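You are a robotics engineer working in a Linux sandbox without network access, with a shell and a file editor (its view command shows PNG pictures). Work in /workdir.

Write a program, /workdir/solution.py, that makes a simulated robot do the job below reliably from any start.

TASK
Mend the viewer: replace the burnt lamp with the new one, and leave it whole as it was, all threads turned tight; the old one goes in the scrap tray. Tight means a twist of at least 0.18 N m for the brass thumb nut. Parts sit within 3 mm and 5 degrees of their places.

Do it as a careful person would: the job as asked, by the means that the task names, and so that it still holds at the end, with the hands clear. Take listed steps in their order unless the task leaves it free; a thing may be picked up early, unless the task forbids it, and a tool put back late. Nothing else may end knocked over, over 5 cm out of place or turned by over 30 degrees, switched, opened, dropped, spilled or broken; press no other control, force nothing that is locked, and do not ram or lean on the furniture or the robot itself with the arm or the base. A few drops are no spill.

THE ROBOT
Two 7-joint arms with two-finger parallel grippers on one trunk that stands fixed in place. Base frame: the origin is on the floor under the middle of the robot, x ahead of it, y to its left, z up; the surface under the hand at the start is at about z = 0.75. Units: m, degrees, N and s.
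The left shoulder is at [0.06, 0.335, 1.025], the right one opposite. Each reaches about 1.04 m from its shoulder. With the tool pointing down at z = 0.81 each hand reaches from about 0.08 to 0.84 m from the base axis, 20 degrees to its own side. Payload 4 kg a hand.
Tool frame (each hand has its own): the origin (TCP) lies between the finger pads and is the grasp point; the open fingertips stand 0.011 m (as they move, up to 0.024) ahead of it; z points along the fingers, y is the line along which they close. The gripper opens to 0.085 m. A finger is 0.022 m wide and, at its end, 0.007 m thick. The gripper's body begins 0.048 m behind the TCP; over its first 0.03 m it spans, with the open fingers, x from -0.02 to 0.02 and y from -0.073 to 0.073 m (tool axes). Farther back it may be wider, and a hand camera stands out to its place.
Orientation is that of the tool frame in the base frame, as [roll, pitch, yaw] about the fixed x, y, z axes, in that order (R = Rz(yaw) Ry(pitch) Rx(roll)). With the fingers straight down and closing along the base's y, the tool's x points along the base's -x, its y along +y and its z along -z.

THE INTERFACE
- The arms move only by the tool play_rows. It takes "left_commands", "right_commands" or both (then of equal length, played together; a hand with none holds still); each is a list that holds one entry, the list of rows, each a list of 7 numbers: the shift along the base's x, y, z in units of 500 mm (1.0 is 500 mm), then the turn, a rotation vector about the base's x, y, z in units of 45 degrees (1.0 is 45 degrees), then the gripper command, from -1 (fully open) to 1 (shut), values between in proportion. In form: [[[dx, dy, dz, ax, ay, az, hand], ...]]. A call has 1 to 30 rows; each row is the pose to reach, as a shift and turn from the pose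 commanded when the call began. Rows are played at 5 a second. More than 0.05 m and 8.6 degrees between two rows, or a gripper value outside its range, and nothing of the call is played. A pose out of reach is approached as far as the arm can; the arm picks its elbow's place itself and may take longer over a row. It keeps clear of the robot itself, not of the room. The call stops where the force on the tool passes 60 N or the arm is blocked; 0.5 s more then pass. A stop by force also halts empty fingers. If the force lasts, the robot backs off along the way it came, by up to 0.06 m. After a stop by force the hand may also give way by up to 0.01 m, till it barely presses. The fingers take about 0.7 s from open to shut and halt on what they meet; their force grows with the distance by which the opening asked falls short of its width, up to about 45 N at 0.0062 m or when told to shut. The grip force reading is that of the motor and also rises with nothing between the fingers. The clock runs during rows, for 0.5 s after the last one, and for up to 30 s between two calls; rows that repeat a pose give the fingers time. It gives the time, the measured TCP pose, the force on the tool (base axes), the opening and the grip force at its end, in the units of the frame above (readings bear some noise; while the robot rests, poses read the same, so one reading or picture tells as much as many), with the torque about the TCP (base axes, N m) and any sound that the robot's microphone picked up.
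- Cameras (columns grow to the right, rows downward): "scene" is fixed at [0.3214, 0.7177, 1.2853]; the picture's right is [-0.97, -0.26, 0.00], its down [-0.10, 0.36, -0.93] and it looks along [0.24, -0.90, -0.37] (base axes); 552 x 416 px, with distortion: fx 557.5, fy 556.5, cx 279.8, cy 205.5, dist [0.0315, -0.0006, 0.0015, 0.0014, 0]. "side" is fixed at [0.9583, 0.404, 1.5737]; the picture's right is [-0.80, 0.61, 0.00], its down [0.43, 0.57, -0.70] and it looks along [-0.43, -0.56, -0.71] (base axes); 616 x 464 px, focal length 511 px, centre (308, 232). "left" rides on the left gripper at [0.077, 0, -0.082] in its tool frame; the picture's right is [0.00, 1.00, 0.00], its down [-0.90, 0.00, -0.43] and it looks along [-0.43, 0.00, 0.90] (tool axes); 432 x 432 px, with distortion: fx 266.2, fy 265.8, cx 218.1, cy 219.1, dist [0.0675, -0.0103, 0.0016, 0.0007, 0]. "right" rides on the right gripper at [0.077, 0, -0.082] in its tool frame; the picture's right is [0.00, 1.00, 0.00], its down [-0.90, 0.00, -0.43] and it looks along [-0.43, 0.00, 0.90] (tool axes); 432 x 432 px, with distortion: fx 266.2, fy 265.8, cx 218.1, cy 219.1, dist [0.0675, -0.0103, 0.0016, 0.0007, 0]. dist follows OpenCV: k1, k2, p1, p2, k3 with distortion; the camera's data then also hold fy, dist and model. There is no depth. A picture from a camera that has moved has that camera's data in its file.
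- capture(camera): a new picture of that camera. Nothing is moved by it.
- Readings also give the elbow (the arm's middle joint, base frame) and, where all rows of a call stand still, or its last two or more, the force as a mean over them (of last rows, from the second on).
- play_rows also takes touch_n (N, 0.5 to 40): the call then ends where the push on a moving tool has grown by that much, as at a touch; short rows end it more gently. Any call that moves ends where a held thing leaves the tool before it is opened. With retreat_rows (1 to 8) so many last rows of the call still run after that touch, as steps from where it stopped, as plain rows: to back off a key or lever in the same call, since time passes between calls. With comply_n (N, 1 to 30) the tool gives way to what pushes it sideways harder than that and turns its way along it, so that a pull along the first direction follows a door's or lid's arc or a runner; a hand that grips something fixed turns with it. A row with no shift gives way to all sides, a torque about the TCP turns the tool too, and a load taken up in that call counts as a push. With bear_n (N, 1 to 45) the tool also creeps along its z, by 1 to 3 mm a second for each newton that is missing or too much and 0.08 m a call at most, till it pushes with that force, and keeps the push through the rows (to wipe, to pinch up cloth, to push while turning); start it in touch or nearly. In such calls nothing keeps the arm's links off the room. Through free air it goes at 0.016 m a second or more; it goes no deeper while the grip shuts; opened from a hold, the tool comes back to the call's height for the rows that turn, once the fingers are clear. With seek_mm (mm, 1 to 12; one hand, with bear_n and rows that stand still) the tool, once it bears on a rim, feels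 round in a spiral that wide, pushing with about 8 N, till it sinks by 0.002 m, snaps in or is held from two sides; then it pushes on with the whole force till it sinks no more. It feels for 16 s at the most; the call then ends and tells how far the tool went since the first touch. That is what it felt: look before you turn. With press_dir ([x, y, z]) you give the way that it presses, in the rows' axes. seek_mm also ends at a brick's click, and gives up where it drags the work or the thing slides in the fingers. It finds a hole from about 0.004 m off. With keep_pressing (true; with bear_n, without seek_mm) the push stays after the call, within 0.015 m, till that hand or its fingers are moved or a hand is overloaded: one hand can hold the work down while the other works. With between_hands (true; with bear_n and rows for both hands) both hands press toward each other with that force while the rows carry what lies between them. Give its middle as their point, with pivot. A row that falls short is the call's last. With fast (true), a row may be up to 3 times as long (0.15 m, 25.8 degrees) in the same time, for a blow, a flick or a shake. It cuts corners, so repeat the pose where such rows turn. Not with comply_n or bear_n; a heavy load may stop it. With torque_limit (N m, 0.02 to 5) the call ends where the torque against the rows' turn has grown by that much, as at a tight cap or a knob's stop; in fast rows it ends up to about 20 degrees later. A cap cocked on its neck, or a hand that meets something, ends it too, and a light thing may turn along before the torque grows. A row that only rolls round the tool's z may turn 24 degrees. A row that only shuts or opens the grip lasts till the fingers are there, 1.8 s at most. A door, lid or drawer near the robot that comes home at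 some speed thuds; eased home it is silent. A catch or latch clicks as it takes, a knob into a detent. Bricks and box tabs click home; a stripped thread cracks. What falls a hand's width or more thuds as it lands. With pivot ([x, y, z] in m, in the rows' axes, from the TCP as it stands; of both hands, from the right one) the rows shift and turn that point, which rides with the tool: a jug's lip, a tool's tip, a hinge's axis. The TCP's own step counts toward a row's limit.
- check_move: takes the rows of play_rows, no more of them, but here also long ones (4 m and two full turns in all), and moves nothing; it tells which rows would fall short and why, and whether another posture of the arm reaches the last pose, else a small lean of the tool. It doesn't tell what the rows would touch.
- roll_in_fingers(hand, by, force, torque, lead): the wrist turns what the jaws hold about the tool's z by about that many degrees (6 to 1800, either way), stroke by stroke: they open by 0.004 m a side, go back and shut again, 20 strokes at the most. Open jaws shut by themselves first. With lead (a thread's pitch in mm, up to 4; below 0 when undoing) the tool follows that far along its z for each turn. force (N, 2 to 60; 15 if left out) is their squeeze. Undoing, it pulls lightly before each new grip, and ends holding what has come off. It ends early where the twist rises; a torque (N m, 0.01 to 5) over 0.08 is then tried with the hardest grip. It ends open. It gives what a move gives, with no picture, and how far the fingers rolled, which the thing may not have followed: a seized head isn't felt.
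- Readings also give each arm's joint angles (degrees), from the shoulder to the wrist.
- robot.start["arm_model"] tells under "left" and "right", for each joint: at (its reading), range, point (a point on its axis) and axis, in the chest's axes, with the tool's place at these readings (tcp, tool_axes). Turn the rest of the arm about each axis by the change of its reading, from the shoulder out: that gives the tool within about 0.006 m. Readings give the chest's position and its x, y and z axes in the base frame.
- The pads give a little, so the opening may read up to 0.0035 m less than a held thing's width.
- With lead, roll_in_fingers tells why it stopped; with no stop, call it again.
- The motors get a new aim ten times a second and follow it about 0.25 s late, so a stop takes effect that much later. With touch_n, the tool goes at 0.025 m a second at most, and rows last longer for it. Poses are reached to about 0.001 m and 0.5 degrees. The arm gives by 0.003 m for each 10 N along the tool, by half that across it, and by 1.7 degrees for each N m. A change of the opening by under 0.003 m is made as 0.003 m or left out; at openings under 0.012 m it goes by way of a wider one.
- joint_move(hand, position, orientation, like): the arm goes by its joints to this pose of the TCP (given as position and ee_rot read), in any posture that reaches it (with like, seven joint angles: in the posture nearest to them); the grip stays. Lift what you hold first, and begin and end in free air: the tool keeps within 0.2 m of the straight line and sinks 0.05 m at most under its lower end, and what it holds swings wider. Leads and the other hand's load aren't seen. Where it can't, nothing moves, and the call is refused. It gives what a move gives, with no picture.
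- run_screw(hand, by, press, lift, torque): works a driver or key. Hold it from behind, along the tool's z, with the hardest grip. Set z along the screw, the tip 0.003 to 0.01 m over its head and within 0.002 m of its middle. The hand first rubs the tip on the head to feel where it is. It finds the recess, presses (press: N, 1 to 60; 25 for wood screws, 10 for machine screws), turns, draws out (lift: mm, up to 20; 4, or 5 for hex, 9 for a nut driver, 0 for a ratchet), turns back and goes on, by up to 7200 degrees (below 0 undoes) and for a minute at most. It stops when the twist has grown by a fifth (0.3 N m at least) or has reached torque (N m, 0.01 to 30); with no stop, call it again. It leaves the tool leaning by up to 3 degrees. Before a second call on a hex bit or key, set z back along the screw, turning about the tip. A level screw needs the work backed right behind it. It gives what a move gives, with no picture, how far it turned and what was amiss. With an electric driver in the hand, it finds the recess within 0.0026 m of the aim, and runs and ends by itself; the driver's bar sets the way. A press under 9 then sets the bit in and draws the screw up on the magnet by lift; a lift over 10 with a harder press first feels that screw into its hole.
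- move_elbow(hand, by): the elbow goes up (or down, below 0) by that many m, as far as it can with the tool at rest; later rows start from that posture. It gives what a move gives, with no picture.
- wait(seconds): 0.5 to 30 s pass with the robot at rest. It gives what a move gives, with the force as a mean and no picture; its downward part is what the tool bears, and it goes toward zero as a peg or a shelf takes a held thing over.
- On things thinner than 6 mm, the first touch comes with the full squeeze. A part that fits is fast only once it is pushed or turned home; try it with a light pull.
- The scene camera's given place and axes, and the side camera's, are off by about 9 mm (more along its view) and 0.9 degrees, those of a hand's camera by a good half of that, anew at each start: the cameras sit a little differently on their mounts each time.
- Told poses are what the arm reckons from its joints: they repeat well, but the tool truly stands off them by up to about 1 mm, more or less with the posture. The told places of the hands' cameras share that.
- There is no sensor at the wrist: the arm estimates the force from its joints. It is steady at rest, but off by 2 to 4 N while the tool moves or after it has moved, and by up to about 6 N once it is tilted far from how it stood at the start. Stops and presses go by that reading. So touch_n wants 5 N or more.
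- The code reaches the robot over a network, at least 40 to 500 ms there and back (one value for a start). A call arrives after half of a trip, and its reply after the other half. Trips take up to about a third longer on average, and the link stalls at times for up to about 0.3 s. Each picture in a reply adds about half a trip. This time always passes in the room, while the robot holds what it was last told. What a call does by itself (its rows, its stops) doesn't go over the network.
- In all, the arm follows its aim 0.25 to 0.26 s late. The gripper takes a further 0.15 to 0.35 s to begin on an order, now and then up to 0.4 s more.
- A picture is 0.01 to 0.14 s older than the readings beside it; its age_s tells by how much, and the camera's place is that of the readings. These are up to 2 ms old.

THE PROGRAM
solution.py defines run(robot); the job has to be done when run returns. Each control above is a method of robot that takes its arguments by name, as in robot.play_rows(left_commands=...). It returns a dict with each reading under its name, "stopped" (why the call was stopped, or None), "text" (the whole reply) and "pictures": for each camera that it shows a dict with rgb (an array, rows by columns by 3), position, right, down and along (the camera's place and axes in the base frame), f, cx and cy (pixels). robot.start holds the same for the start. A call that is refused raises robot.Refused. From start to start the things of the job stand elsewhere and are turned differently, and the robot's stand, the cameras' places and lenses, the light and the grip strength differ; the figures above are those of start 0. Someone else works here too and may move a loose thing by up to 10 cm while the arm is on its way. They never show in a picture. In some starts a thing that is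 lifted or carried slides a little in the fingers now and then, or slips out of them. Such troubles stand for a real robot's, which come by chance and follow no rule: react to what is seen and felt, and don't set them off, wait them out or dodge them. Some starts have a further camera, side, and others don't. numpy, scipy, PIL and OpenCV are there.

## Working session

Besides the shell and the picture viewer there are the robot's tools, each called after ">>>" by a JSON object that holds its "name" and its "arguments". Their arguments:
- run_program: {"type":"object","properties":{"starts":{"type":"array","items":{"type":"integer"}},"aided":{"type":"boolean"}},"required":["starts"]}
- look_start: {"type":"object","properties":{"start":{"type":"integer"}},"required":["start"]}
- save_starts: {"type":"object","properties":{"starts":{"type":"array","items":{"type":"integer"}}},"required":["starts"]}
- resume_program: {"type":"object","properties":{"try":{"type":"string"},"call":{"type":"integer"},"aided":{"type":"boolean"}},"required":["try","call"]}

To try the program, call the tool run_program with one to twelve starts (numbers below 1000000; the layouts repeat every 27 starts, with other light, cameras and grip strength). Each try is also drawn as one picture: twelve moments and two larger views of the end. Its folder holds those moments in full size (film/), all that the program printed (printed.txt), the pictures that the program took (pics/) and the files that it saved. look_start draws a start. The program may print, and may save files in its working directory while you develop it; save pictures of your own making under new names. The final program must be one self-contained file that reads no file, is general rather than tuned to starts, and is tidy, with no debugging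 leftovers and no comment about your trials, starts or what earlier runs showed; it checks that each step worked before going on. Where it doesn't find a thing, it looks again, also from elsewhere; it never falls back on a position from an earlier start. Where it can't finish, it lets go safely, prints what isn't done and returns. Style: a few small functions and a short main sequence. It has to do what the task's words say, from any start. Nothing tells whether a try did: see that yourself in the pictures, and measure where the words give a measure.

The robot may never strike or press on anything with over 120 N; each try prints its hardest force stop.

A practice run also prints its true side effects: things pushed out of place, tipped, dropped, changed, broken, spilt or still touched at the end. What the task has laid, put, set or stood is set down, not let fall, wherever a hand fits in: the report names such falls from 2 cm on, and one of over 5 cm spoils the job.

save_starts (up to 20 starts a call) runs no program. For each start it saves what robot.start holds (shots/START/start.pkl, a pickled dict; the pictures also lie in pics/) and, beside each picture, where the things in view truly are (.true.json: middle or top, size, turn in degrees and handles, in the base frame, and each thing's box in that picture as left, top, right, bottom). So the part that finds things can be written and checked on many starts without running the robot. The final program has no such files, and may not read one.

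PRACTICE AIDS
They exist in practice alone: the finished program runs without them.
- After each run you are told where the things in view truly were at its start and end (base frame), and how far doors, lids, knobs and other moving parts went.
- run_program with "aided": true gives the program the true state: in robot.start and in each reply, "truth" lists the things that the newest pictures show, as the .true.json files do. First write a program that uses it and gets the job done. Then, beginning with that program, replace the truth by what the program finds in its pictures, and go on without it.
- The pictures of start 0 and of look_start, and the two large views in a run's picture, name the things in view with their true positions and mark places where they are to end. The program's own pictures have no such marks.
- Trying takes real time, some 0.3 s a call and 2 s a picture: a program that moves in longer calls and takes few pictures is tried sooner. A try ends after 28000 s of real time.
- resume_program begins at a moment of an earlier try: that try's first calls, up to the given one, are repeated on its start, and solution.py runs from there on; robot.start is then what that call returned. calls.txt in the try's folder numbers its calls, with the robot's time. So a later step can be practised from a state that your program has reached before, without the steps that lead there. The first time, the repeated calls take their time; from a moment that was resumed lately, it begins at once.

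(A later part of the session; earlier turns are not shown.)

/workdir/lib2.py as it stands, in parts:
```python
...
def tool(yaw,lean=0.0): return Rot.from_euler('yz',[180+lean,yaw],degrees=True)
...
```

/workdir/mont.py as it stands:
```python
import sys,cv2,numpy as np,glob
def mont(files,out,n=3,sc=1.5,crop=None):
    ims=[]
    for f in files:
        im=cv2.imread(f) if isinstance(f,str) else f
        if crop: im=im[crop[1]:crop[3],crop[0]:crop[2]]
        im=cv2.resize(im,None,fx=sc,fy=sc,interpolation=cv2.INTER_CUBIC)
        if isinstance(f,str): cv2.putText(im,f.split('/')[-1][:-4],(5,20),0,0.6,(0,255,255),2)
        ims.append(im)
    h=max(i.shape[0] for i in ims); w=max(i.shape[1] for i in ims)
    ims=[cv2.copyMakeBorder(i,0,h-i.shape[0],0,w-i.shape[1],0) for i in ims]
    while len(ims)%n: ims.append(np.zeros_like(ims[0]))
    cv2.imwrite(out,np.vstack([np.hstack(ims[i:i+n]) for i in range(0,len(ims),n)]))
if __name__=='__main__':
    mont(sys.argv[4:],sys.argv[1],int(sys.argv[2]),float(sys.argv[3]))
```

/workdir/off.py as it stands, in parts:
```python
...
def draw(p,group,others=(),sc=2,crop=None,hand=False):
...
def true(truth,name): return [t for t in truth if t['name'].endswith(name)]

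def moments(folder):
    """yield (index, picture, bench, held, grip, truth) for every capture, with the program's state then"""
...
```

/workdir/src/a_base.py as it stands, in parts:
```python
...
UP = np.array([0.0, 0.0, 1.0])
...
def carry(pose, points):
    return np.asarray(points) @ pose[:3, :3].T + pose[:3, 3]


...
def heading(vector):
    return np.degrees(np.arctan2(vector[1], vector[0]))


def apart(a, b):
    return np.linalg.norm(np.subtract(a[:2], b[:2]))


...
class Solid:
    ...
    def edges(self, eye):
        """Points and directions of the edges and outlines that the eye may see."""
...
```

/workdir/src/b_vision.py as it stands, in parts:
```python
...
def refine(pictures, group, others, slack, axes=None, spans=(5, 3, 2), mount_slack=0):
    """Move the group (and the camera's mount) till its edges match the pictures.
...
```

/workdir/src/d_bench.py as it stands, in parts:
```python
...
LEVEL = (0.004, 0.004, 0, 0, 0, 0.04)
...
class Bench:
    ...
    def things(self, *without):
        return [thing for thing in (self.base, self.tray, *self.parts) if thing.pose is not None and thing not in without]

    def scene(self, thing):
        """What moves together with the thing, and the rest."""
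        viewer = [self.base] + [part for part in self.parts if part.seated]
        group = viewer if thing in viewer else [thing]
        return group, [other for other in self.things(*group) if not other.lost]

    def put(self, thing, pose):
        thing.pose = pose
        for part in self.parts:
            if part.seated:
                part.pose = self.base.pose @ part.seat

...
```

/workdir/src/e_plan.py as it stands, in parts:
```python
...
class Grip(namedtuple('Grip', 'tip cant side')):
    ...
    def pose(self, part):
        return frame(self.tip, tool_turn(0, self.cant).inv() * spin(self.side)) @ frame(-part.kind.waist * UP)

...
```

```bash
cd /workdir && cat > t7.py <<'E'
from off import *
import sys
for run in sys.argv[1:]:
    print(run); prev=None; line=''
    for k,st,make in moments('runs/'+run):
        if st['held'] is None:
            if line: print(line); line=''
            continue
        p,b,held,grip=make()
        ts=true(p.truth,held.name.split()[-1])
        if not ts: continue
        top=max(s.high for s in held.solids); c=carry(held.pose,UP*top/2)
        t=min(ts,key=lambda t:np.linalg.norm(c-t['centre']))
        cc=carry(np.linalg.inv(p.tool),t['centre'])
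        nom=carry(np.linalg.inv(p.tool),c)
        if not line: line='%s %d nominal %s: '%(held.name,k,(nom*1e3).round(1))
        if len(line)<170: line+='%s t%d  '%((cc*1e3).round(0).astype(int),t.get('tilt'))
E
python3 t7.py 013_start53 013_start27 013_start31 | sed 's/  */ /g'
```

```text
013_start53
nut 12 nominal [ 0. 0. 18.6]: [-1 0 19] t0 
nut 15 nominal [ 0. 0. 18.6]: [ 0 0 18] t2 
bridge 18 nominal [ 0. 0. 25.7]: [ 1 0 26] t0 
sleeve 21 nominal [ 0. -0. 20.8]: [ 0 1 20] t0 
sleeve 24 nominal [-1.2 0. 22.5]: [-1 1 23] t0 
plate 27 nominal [-0. 0. 17.4]: [ 0 0 18] t0 
diffuser 30 nominal [ 0. 0. 13.6]: [ 0 0 13] t0 
burnt lamp 33 nominal [-0.3 0. 20.9]: [-1 0 20] t0 
new lamp 36 nominal [-0. 0. 19.1]: [-2 0 20] t0 [-1 0 20] t5 [-2 0 20] t5 [-2 0 20] t5 [-2 0 20] t5 [-2 0 21] t5 [-1 0 20] t5 [-1 0 20] t5 [-2 0 21] t4 
diffuser 47 nominal [ 0. 0. 13.6]: [ 0 0 13] t0 [ 1 0 13] t0 [ 1 1 14] t0 [ 1 1 14] t0 
plate 53 nominal [-0. -0. 17.4]: [ 1 0 16] t0 [ 0 0 24] t12 [ 0 0 23] t20 [ 0 0 23] t12 [ 0 0 23] t12 [-1 0 23] t0 [ 0 0 24] t0 [ 0 0 24] t12 [ 0 0 23] t12 
013_start27
nut 12 nominal [ 0. 0. 18.6]: [ 0 0 19] t0 
nut 15 nominal [ 0. -0. 18.6]: [ 0 0 18] t0 
bridge 18 nominal [ 0. 0. 25.7]: [-1 1 26] t0 
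sleeve 21 nominal [-0. 0. 20.8]: [-1 1 20] t0 
sleeve 24 nominal [-0. 0. 20.8]: [ 0 0 19] t0 
plate 27 nominal [ 0. 0. 17.4]: [-1 1 16] t0 
diffuser 30 nominal [-0. 0. 13.6]: [-1 1 14] t0 
burnt lamp 33 nominal [-0.3 -0. 20.9]: [-1 0 21] t0 
new lamp 36 nominal [-0.3 0. 20.9]: [ 1 0 19] t1 [ 0 0 18] t1 [ 1 0 18] t2 [ 1 1 19] t2 
diffuser 42 nominal [ 0. 0. 13.6]: [ 0 1 13] t0 [ 0 1 13] t1 [ 0 0 13] t1 [ 0 0 13] t0 
plate 48 nominal [-0. 0. 17.4]: [-2 1 16] t0 [-1 1 17] t12 [-2 1 17] t0 [-1 1 17] t0 [-1 0 17] t12 [-2 1 17] t12 [-1 0 16] t20 [-1 0 17] t0 [-1 1 17] t0 
013_start31
nut 12 nominal [-0.8 0. 21.7]: [-1 0 22] t0 
nut 15 nominal [ 0. 0. 18.6]: [-1 0 18] t0 
bridge 18 nominal [-2.6 0. 27.2]: [-2 -1 27] t1 
sleeve 21 nominal [-1.2 -0. 22.5]: [ 0 0 23] t0 
sleeve 24 nominal [ 0. 0. 20.8]: [ 1 0 21] t0 
plate 27 nominal [ 0. 0. 17.4]: [ 0 0 18] t0 
diffuser 30 nominal [-0. -0. 13.6]: [ 0 0 14] t1 
burnt lamp 33 nominal [-0.3 -0. 20.9]: [ 0 0 22] t3 [-1 0 21] t19 [-1 -1 22] t13 [ 1 0 22] t12 [ 0 0 22] t2 
burnt lamp 40 nominal [-1.7 0. 22.3]: [-2 0 23] t0 
new lamp 43 nominal [ 0. -0. 19.1]: [ 2 0 20] t0 [ 1 0 19] t2 [ 1 0 20] t10 [ 1 0 19] t10 [ 1 0 20] t9 [ 1 0 20] t9 [ 1 0 20] t9 [ 1 0 20] t9 [ 1 1 20] t9 
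new lamp 62 nominal [-0. 0. 19.1]: [-1 0 22] t0 [-1 0 21] t2 [-1 1 21] t2 [-1 1 21] t2 [-1 0 21] t2 [-1 0 22] t2 [ 0 0 21] t2 [-1 0 21] t2 [ 0 0 21] t2 
diffuser 75 nominal [ 0. 0. 13.6]: [ 0 1 14] t0 [ 1 0 13] t0 [ 0 0 13] t0 [ 0 0 14] t0 
plate 81 nominal [-0. -0. 17.4]: [ 0 0 17] t2 [ 0 0 17] t14 [ 1 0 17] t35 [ 0 0 17] t35 [ 0 0 17] t20 [ 0 0 17] t12 [-1 1 20] t12 [-1 0 20] t5 [-1 0 20] t5 
```

```bash
cd /workdir && cat > t8.py <<'E'
from off import *
import sys
for run in sys.argv[1:]:
    print(run); ref=None
    for k,st,make in moments('runs/'+run):
        if k<7: continue
        p,b,held,grip=make()
        if ref is None: ref=b.base.pose.copy()
        if b.base.lost: break
        if apart(p.tool[:3,3],ref[:3,3])>0.1 or p.tool[2,3]>1.0: continue
        out=''
        for mode in (0,1):
            b.put(b.base,ref); g,o=b.scene(b.base)
            if mode: g,o=g[:1],o+g[1:]
            n=len(p.edges(g,o)[0])
            s=refine([p],g,o,LEVEL,spans=(4,3,2))
            d=np.linalg.inv(ref)@b.base.pose
            out+=' | n%3d %.2f %5.1f %5.1f %5.2f'%(n,s,d[0,3]*1e3,d[1,3]*1e3,heading(d[:3,0]))
        t=true(p.truth,'base')
        print('%2d %-10s y%4.0f z%.3f'%(k,held.name if held else '-',heading(p.tool[:3,1])-90,p.tool[2,3]),out,t[0]['centre'][:2] if t else '',t[0]['yaw'] if t else '')
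E
python3 t8.py 013_start53 013_start27
```

```text
013_start53
11 -          y-241 z0.968  | n214 0.63  -0.1   0.0  0.08 | n 12 0.66  -0.4  -0.1  0.32 [0.598, -0.059] -90.0
14 -          y-236 z0.968  | n385 0.64   0.6  -0.4  0.05 | n 71 0.62   1.2  -0.7  0.04 [0.598, -0.059] -90.0
17 -          y-180 z0.987  | n341 0.68   0.0   0.4 -0.06 | n 96 0.43   0.4  -0.3 -0.02 [0.598, -0.059] -90.0
20 -          y-181 z0.926  | n250 0.59  -0.1   0.2 -0.25 | n 71 0.48  -0.0   0.2 -0.37 [0.598, -0.059] -90.0
23 -          y-176 z0.927  | n280 0.63  -0.3   0.4  0.01 | n 88 0.51  -0.4  -0.1  0.23 [0.598, -0.059] -90.0
26 -          y  90 z0.891  | n182 0.69  -0.1   0.3  0.15 | n 86 0.62  -0.1   0.3  0.16 [0.598, -0.059] -90.0
29 -          y-231 z0.922  | n255 0.79  -0.1   0.0  0.18 | n194 0.76  -0.1  -0.1  0.14 [0.598, -0.059] -90.0
32 -          y-231 z0.898  | n274 0.69   0.4   0.1  0.18 | n234 0.67   0.5   0.1  0.18 [0.598, -0.059] -90.0
36 new lamp   y-216 z0.910  | n223 0.62   0.1   0.6  0.37 | n223 0.62   0.1   0.6  0.37 [0.598, -0.059] -90.0
37 new lamp   y-216 z0.820  | n121 0.54  -0.2   0.4 -0.03 | n121 0.54  -0.2   0.4 -0.03 [0.598, -0.059] -90.0
38 new lamp   y-216 z0.812  | n113 0.60  -0.1   0.6 -0.10 | n113 0.60  -0.1   0.6 -0.10 [0.598, -0.059] -90.0
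39 new lamp   y-216 z0.812  | n113 0.58  -0.2   0.5 -0.08 | n113 0.58  -0.2   0.5 -0.08 [0.598, -0.059] -90.0
40 new lamp   y-216 z0.820  | n121 0.52  -0.2   0.3 -0.10 | n121 0.52  -0.2   0.3 -0.10 [0.598, -0.059] -90.0
41 new lamp   y-216 z0.821  | n121 0.50   0.2   0.6 -0.07 | n121 0.50   0.2   0.6 -0.07 [0.598, -0.059] -90.0
42 new lamp   y-216 z0.820  | n120 0.54  -0.1   0.6 -0.02 | n120 0.54  -0.1   0.6 -0.02 [0.598, -0.059] -90.0
43 new lamp   y-216 z0.807  | n111 0.60  -0.1   0.6 -0.10 | n111 0.60  -0.1   0.6 -0.10 [0.598, -0.059] -90.0
44 new lamp   y-216 z0.807  | n107 0.55  -0.2   0.8 -0.06 | n107 0.55  -0.2   0.8 -0.06 [0.598, -0.059] -90.0
45 -          y-216 z0.885  | n256 0.63  -0.2   0.2 -0.09 | n216 0.56  -0.1   0.3 -0.07 [0.598, -0.059] -90.0
47 diffuser   y-216 z0.906  | n230 0.61   0.4  -0.3  0.25 | n198 0.53   0.4  -0.3  0.28 [0.598, -0.059] -90.0
48 diffuser   y-216 z0.817  | n 75 0.60  -0.2   0.8  0.06 | n 75 0.60  -0.2   0.8  0.06 [0.598, -0.059] -90.0
49 diffuser   y-216 z0.804  | n 64 0.51  -0.1   0.9 -0.01 | n 64 0.51  -0.1   0.9 -0.01 [0.598, -0.059] -90.0
50 diffuser   y-216 z0.804  | n 64 0.49   0.1   0.8  0.01 | n 64 0.49   0.1   0.8  0.01 [0.598, -0.059] -90.0
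51 -          y-216 z0.883  | n205 0.67  -0.2   0.5 -0.04 | n144 0.57  -0.2   0.4 -0.04 [0.598, -0.059] -90.0
53 plate      y  89 z0.935  | n  0 0.00   0.0   0.0  0.00 | n  0 0.00   0.0   0.0  0.00 [0.598, -0.059] -90.0
013_start27
11 -          y-261 z0.968  | n230 0.72   0.2   0.4 -0.03 | n 11 0.64  -0.9   0.6 -0.35 [0.482, -0.01] -60.0
14 -          y-206 z0.967  | n397 0.68  -0.1   0.3 -0.05 | n 79 0.64  -0.2   0.0  0.05 [0.482, -0.01] -60.0
17 -          y-240 z0.986  | n268 0.75  -0.7   0.1  0.11 | n 94 0.68  -0.6   0.0  0.06 [0.482, -0.01] -60.0
20 -          y-246 z0.925  | n184 0.68  -0.3   0.1  0.05 | n 52 0.64  -1.0   0.3  0.08 [0.482, -0.01] -60.0
23 -          y-237 z0.925  | n281 0.65   0.1  -0.2 -0.03 | n 98 0.67   0.5  -0.1 -0.05 [0.482, -0.01] -60.0
26 -          y-240 z0.891  | n186 0.78  -0.5   0.1 -0.06 | n 84 0.75  -0.6   0.2 -0.05 [0.482, -0.01] -60.0
29 -          y-189 z0.882  | n226 0.78  -0.4   0.5  0.12 | n165 0.71  -0.5   0.6  0.11 [0.482, -0.01] -60.0
32 -          y-204 z0.865  | n230 0.71  -0.3   0.1  0.13 | n190 0.69  -0.2   0.1  0.11 [0.482, -0.01] -60.0
36 new lamp   y  81 z0.869  | n151 0.69   0.2   0.4 -0.02 | n151 0.69   0.2   0.4 -0.02 [0.482, -0.01] -60.0
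37 new lamp   y  81 z0.826  | n121 0.73  -0.2   0.1  0.10 | n121 0.73  -0.2   0.1  0.10 [0.482, -0.01] -60.0
38 new lamp   y  81 z0.816  | n109 0.63  -0.1   0.2  0.09 | n109 0.63  -0.1   0.2  0.09 [0.482, -0.01] -60.0
39 new lamp   y  81 z0.815  | n107 0.68   0.0   0.5  0.09 | n107 0.68   0.0   0.5  0.09 [0.482, -0.01] -60.0
40 -          y  81 z0.875  | n245 0.74  -0.3   0.5 -0.07 | n205 0.73  -0.1   0.6 -0.10 [0.482, -0.01] -60.0
42 diffuser   y  81 z0.882  | n196 0.70  -0.1   0.3 -0.12 | n172 0.68  -0.1   0.4 -0.10 [0.482, -0.01] -60.0
43 diffuser   y  81 z0.815  | n 80 0.64  -0.1   0.2  0.19 | n 80 0.64  -0.1   0.2  0.19 [0.482, -0.01] -60.0
44 diffuser   y  81 z0.803  | n 69 0.60  -0.3   0.2  0.37 | n 69 0.60  -0.3   0.2  0.37 [0.482, -0.01] -60.0
45 diffuser   y  81 z0.803  | n 68 0.59  -0.2   0.2  0.32 | n 68 0.59  -0.2   0.2  0.32 [0.482, -0.01] -60.0
46 -          y  81 z0.861  | n214 0.77  -0.4  -0.1  0.02 | n152 0.75  -0.3   0.2  0.09 [0.482, -0.01] -60.0
48 plate      y-240 z0.935  | n  0 0.00  -0.0  -0.0 -0.00 | n  0 0.00  -0.0  -0.0 -0.00 [0.482, -0.01] -60.0
```

```bash
cd /workdir && for s in 53 31; do awk '/== diffuser into its place/{f=1} /== plate into/{f=0} f' runs/013_start$s/log.txt | grep '^  m' | cut -c1-210 | sed 's/  */ /g'; echo; done; grep -h 'stopped in' runs/013_*/log.txt | cut -c1-250 | sed 's/  */ /g' | head -20
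```

```text
 m t512.0 [ 0.6 -0.0606 0.8875] y144 l4.9 e0.0 err [ 0.4 0.3 -0.7] r[ 0.3 -0.2 0.1] F[ 0.4 -0.2 -1.1] gap 0.0851 
 m t514.2 [ 0.3757 -0.066 0.831 ] y143 l0.0 e0.0 err [0.6 0.2 0.9] r[ 0.2 -0.3 0.1] F[ 1.8 -1.4 -0.7] gap 0.0851 
 m t515.6 [ 0.3755 -0.0662 0.831 ] y143 l0.0 e0.0 err [-0. 0.1 -0.4] r[ 0.2 -0. 0. ] F[ 1.4 -1.2 -1.2] gap 0.0685 
 m t518.5 [ 0.3755 -0.0662 0.771 ] y143 l0.0 e0.0 err [ 0.3 0.1 -0.4] r[0.3 0. 0.1] F[ 0.7 -0.9 0.1] gap 0.0685 {'touch_n': 10} 
 m t520.2 [ 0.3755 -0.0662 0.771 ] y143 l0.0 e0.0 err [0.3 0.1 0. ] r[ 0.2 -0. 0.1] F[ 0.6 -0.7 0.2] gap 0.0536 
 m t521.2 [ 0.3755 -0.0662 0.793 ] y143 l0.0 e0.0 err [-0. 0. -0.1] r[ 0.2 -0. 0.1] F[ 0.2 -1.2 -3. ] gap 0.0536 
 m t524.1 [ 0.5976 -0.059 0.8961] y144 l-0.0 e0.0 err [-0. 0.1 -0.6] r[ 0.3 0.2 -0.1] F[ 0.4 -0.4 -2.5] gap 0.0536 
 m t525.3 [ 0.5981 -0.0585 0.8965] y144 l0.1 e0.0 err [-0.1 0. -0.1] r[ 0.3 0.1 -0.1] F[ 0.5 -0.5 -2.5] gap 0.0536 
 m t529.5 [ 0.5981 -0.0585 0.807 ] y144 l0.1 e0.0 err [ 0.3 -0.2 -0.4] r[ 0.3 0.1 -0.1] F[ 0.2 -0.3 -1.2] gap 0.0536 {'touch_n': 10} 
 m t530.6 [ 0.5971 -0.059 0.8075] y144 l0.2 e0.0 err [0.2 0.1 0.2] r[ 0.4 0.2 -0.1] F[ 1.1 -0.4 -1.1] gap 0.0536 
 m t531.4 [ 0.5971 -0.059 0.803 ] y144 l0.2 e0.0 err [ 0.3 0.3 -0.4] r[ 0.4 0.2 -0.1] F[ 1.4 -0.1 -0.8] gap 0.0536 {'touch_n': 10} 
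 m t533.2 [ 0.5971 -0.059 0.794 ] y144 l0.2 e0.0 err [ 0.9 -0.2 -0.1] r[ 0.3 0.3 -0.1] F[ 1.9 -0.6 0.5] gap 0.0536 {'touch_n': 7} 
 m t534.3 [ 0.5971 -0.059 0.793 ] y144 l0.2 e0.0 err [ 0.6 -0.1 0.4] r[ 0.4 0.2 -0.1] F[ 1.8 -0.5 0.2] gap 0.0536 {'touch_n': 10} 
 m t535.8 [ 0.5972 -0.059 0.7931] y144 l0.2 e0.0 err [ 0.5 -0. 0.2] r[ 0.2 0. -0.1] F[ 1.5 -0.2 0.1] gap 0.0675 
 m t537.1 [ 0.5972 -0.059 0.8729] y144 l0.2 e0.0 err [0.4 0.1 0. ] r[ 0.2 0. -0.1] F[ 0.9 -0.3 -1.8] gap 0.0675 
 m t538.7 [ 0.5971 -0.059 0.8729] y144 l0.2 e0.0 err [ 0.6 0.1 -0.1] r[ 0.2 0. -0.1] F[ 1.1 0. -1.2] gap 0.0851 

 m t731.4 [ 0.4049 -0.1696 0.831 ] y154 l0.0 e0.0 err [-0.3 0.1 0.1] r[ 0.2 -0.2 -0.2] F[-1. 2. -1.6] gap 0.0853 
 m t733.0 [ 0.4051 -0.1699 0.831 ] y154 l0.0 e0.0 err [-0.2 0.5 0.1] r[ 0.2 -0.2 -0.4] F[-0.8 1.9 -1.6] gap 0.0684 
 m t735.9 [ 0.4051 -0.1699 0.771 ] y154 l0.0 e0.0 err [0.2 0.5 0.1] r[ 0.3 -0.1 -0.4] F[0.6 0.8 0.4] gap 0.0684 {'touch_n': 10} 
 m t737.6 [ 0.4051 -0.1699 0.771 ] y154 l0.0 e0.0 err [0.3 0.6 0. ] r[ 0.2 -0.2 -0.4] F[0.5 0.7 0.5] gap 0.0533 
 m t738.5 [ 0.4051 -0.1699 0.7934] y154 l0.0 e0.0 err [-0.2 0.1 0.8] r[ 0.2 -0.2 -0.3] F[-0.1 1.2 -1.3] gap 0.0533 
 m t742.7 [ 0.6633 -0.0201 0.841 ] y150 l-0.0 e0.0 err [ 0.8 -0.4 2. ] r[-0. -0.2 -0.3] F[ 1.6 2.4 -0.5] gap 0.0533 
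 m t743.8 [ 0.6634 -0.0201 0.8413] y150 l0.2 e0.0 err [-0.4 0.9 0. ] r[ 0.3 0.1 -0.2] F[ 0.4 1.2 -1.2] gap 0.0533 
 m t745.7 [ 0.6634 -0.0201 0.807 ] y150 l0.2 e0.0 err [-0.4 0.4 -0.9] r[ 0.3 0.1 -0.2] F[ 1.2 1.2 -0.4] gap 0.0533 {'touch_n': 10} 
 m t746.8 [ 0.6633 -0.0201 0.8072] y150 l0.3 e0.0 err [0.2 0.1 0.1] r[ 0.3 0.2 -0.2] F[ 1.4 1. -1.1] gap 0.0533 
 m t747.5 [ 0.6633 -0.0201 0.803 ] y150 l0.3 e0.0 err [-0. 0.6 -0.4] r[ 0.3 0.2 -0.2] F[ 0.6 2.1 -0.7] gap 0.0533 {'touch_n': 10} 
 m t749.3 [ 0.6633 -0.0201 0.794 ] y150 l0.3 e0.0 err [-0.1 0.4 0.1] r[ 0.3 0.2 -0.2] F[ 0.7 1.8 -0.5] gap 0.0533 {'touch_n': 7} 
 m t750.3 [ 0.6633 -0.0201 0.793 ] y150 l0.3 e0.0 err [-0.4 0.3 0.6] r[ 0.4 0. -0.2] F[2. 2.3 0.6] gap 0.0533 {'touch_n': 10} 
 m t751.8 [ 0.6628 -0.02 0.7929] y150 l0.3 e0.0 err [-0.4 0.4 -0.9] r[ 0.4 0.1 -0.2] F[1.3 2.5 0.1] gap 0.0671 
 m t752.7 [ 0.6628 -0.02 0.8299] y150 l0.3 e0.0 err [-0.1 0.1 -0.4] r[ 0.4 0. -0.2] F[-0.3 1.2 -0.1] gap 0.0671 
 m t754.5 [ 0.6633 -0.0201 0.853 ] y150 l0.3 e0.0 err [ 0.1 0.1 -0. ] r[ 0.3 -0.2 -0.2] F[-0.2 1.9 -0.6] gap 0.0853 

 m t576.5 [0.42 0. 1.08] y159 l12.0 e0.0 err [ 0.1 -15.2 -1.3] r[-0. 0. -0.4] F[ 1.3 -1.5 -0.8] gap 0.0268 heard: thud | stopped in row 11 (left hand): the held thing left the tool; the commanded pose is now the measured one
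 m t717.5 [ 0.6645 -0.0198 0.788 ] y150 l1.7 e0.0 err [-0.3 -0.6 4.9] r[-0.3 0.1 0. ] F[-1.1 1.1 0.4] gap 0.0296 {'touch_n': 7} stopped in row 6 (left hand): the force on the tool changed by as much as was asked; the commanded pose now lies on
 m t495.7 [ 0.5976 -0.059 0.788 ] y144 l4.9 e0.0 err [0.1 0.2 3.5] r[-0. 0.1 0.1] F[-1.2 1.2 1. ] gap 0.0296 {'touch_n': 7} stopped in row 6 (left hand): the force on the tool changed by as much as was asked; the commanded pose now lies on th
 m t500.6 [ 0.5983 -0.0586 0.788 ] y144 l4.8 e0.0 err [ 0. -0.8 4.1] r[-0.3 -0. -0. ] F[ 1.4 -0.6 1.6] gap 0.0296 {'touch_n': 7} stopped in row 6 (left hand): the force on the tool changed by as much as was asked; the commanded pose now lies on
 m t583.9 [0.42 0.22 1.08] y171 l12.0 e0.0 err [ 1.1 -135. 0.6] r[-0. -0.1 -7.8] F[ 0.7 -2.2 -2.1] gap 0.0365 heard: thud | stopped in row 5 (left hand): the held thing left the tool; the commanded pose is now the measured one
```

```bash
cd /workdir && cat > t9.py <<'E'
from off import *
ims=[]
for run in ('013_start53','013_start27','013_start31'):
    for k,st,make in moments('runs/'+run):
        if k in (33,34):
            p,b,held,grip=make()
            s=refine([p],[b.tray],b.things(b.tray),LEVEL,spans=(8,5,3,2)); print(run,k,s,true(p.truth,'tray'))
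            ims.append(draw(p,[b.tray],b.things(b.tray),1.6,crop=500))
mont(ims,'v/a.png',3,1.0)
E
python3 t9.py | cut -c1-300
```

```text
013_start53 33 0.30505119777771444 [{'name': 'scrap tray', 'top': [0.52, -0.265, 0.753], 'size': [0.084, 0.064], 'yaw': 90.0}, {'name': 'scrap tray', 'centre': [0.52, -0.265, 0.77], 'size': [0.136, 0.116, 0.04], 'yaw': -90.0, 'tilt': 0, 'foot_top_z': [0.75, 0.79]}]
013_start53 34 0.31880223040391287 [{'name': 'scrap tray', 'top': [0.52, -0.265, 0.753], 'size': [0.084, 0.064], 'yaw': 90.0}, {'name': 'scrap tray', 'centre': [0.52, -0.265, 0.77], 'size': [0.136, 0.116, 0.04], 'yaw': -90.0, 'tilt': 0, 'foot_top_z': [0.75, 0.79]}]
013_start27 33 0.36068535676097424 [{'name': 'scrap tray', 'top': [0.73, -0.007, 0.753], 'size': [0.084, 0.064], 'yaw': -44.0}, {'name': 'scrap tray', 'centre': [0.73, -0.007, 0.77], 'size': [0.136, 0.116, 0.04], 'yaw': 136.0, 'tilt': 0, 'foot_top_z': [0.75, 0.79]}]
013_start27 34 0.37858846051635997 [{'name': 'scrap tray', 'top': [0.73, -0.007, 0.753], 'size': [0.084, 0.064], 'yaw': -44.0}, {'name': 'scrap tray', 'centre': [0.73, -0.007, 0.77], 'size': [0.136, 0.116, 0.04], 'yaw': 136.0, 'tilt': 0, 'foot_top_z': [0.75, 0.79]}]
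013_start31 33 0.2816489621298422 [{'name': 'scrap tray', 'top': [0.57, -0.265, 0.753], 'size': [0.084, 0.064], 'yaw': 90.0}, {'name': 'scrap tray', 'centre': [0.57, -0.265, 0.77], 'size': [0.136, 0.116, 0.04], 'yaw': -90.0, 'tilt': 0, 'foot_top_z': [0.75, 0.79]}]
013_start31 34 0.4657124845887608 [{'name': 'scrap tray', 'top': [0.57, -0.265, 0.753], 'size': [0.084, 0.064], 'yaw': 90.0}, {'name': 'scrap tray', 'centre': [0.57, -0.265, 0.77], 'size': [0.136, 0.116, 0.04], 'yaw': -90.0, 'tilt': 0, 'foot_top_z': [0.75, 0.79]}]
```

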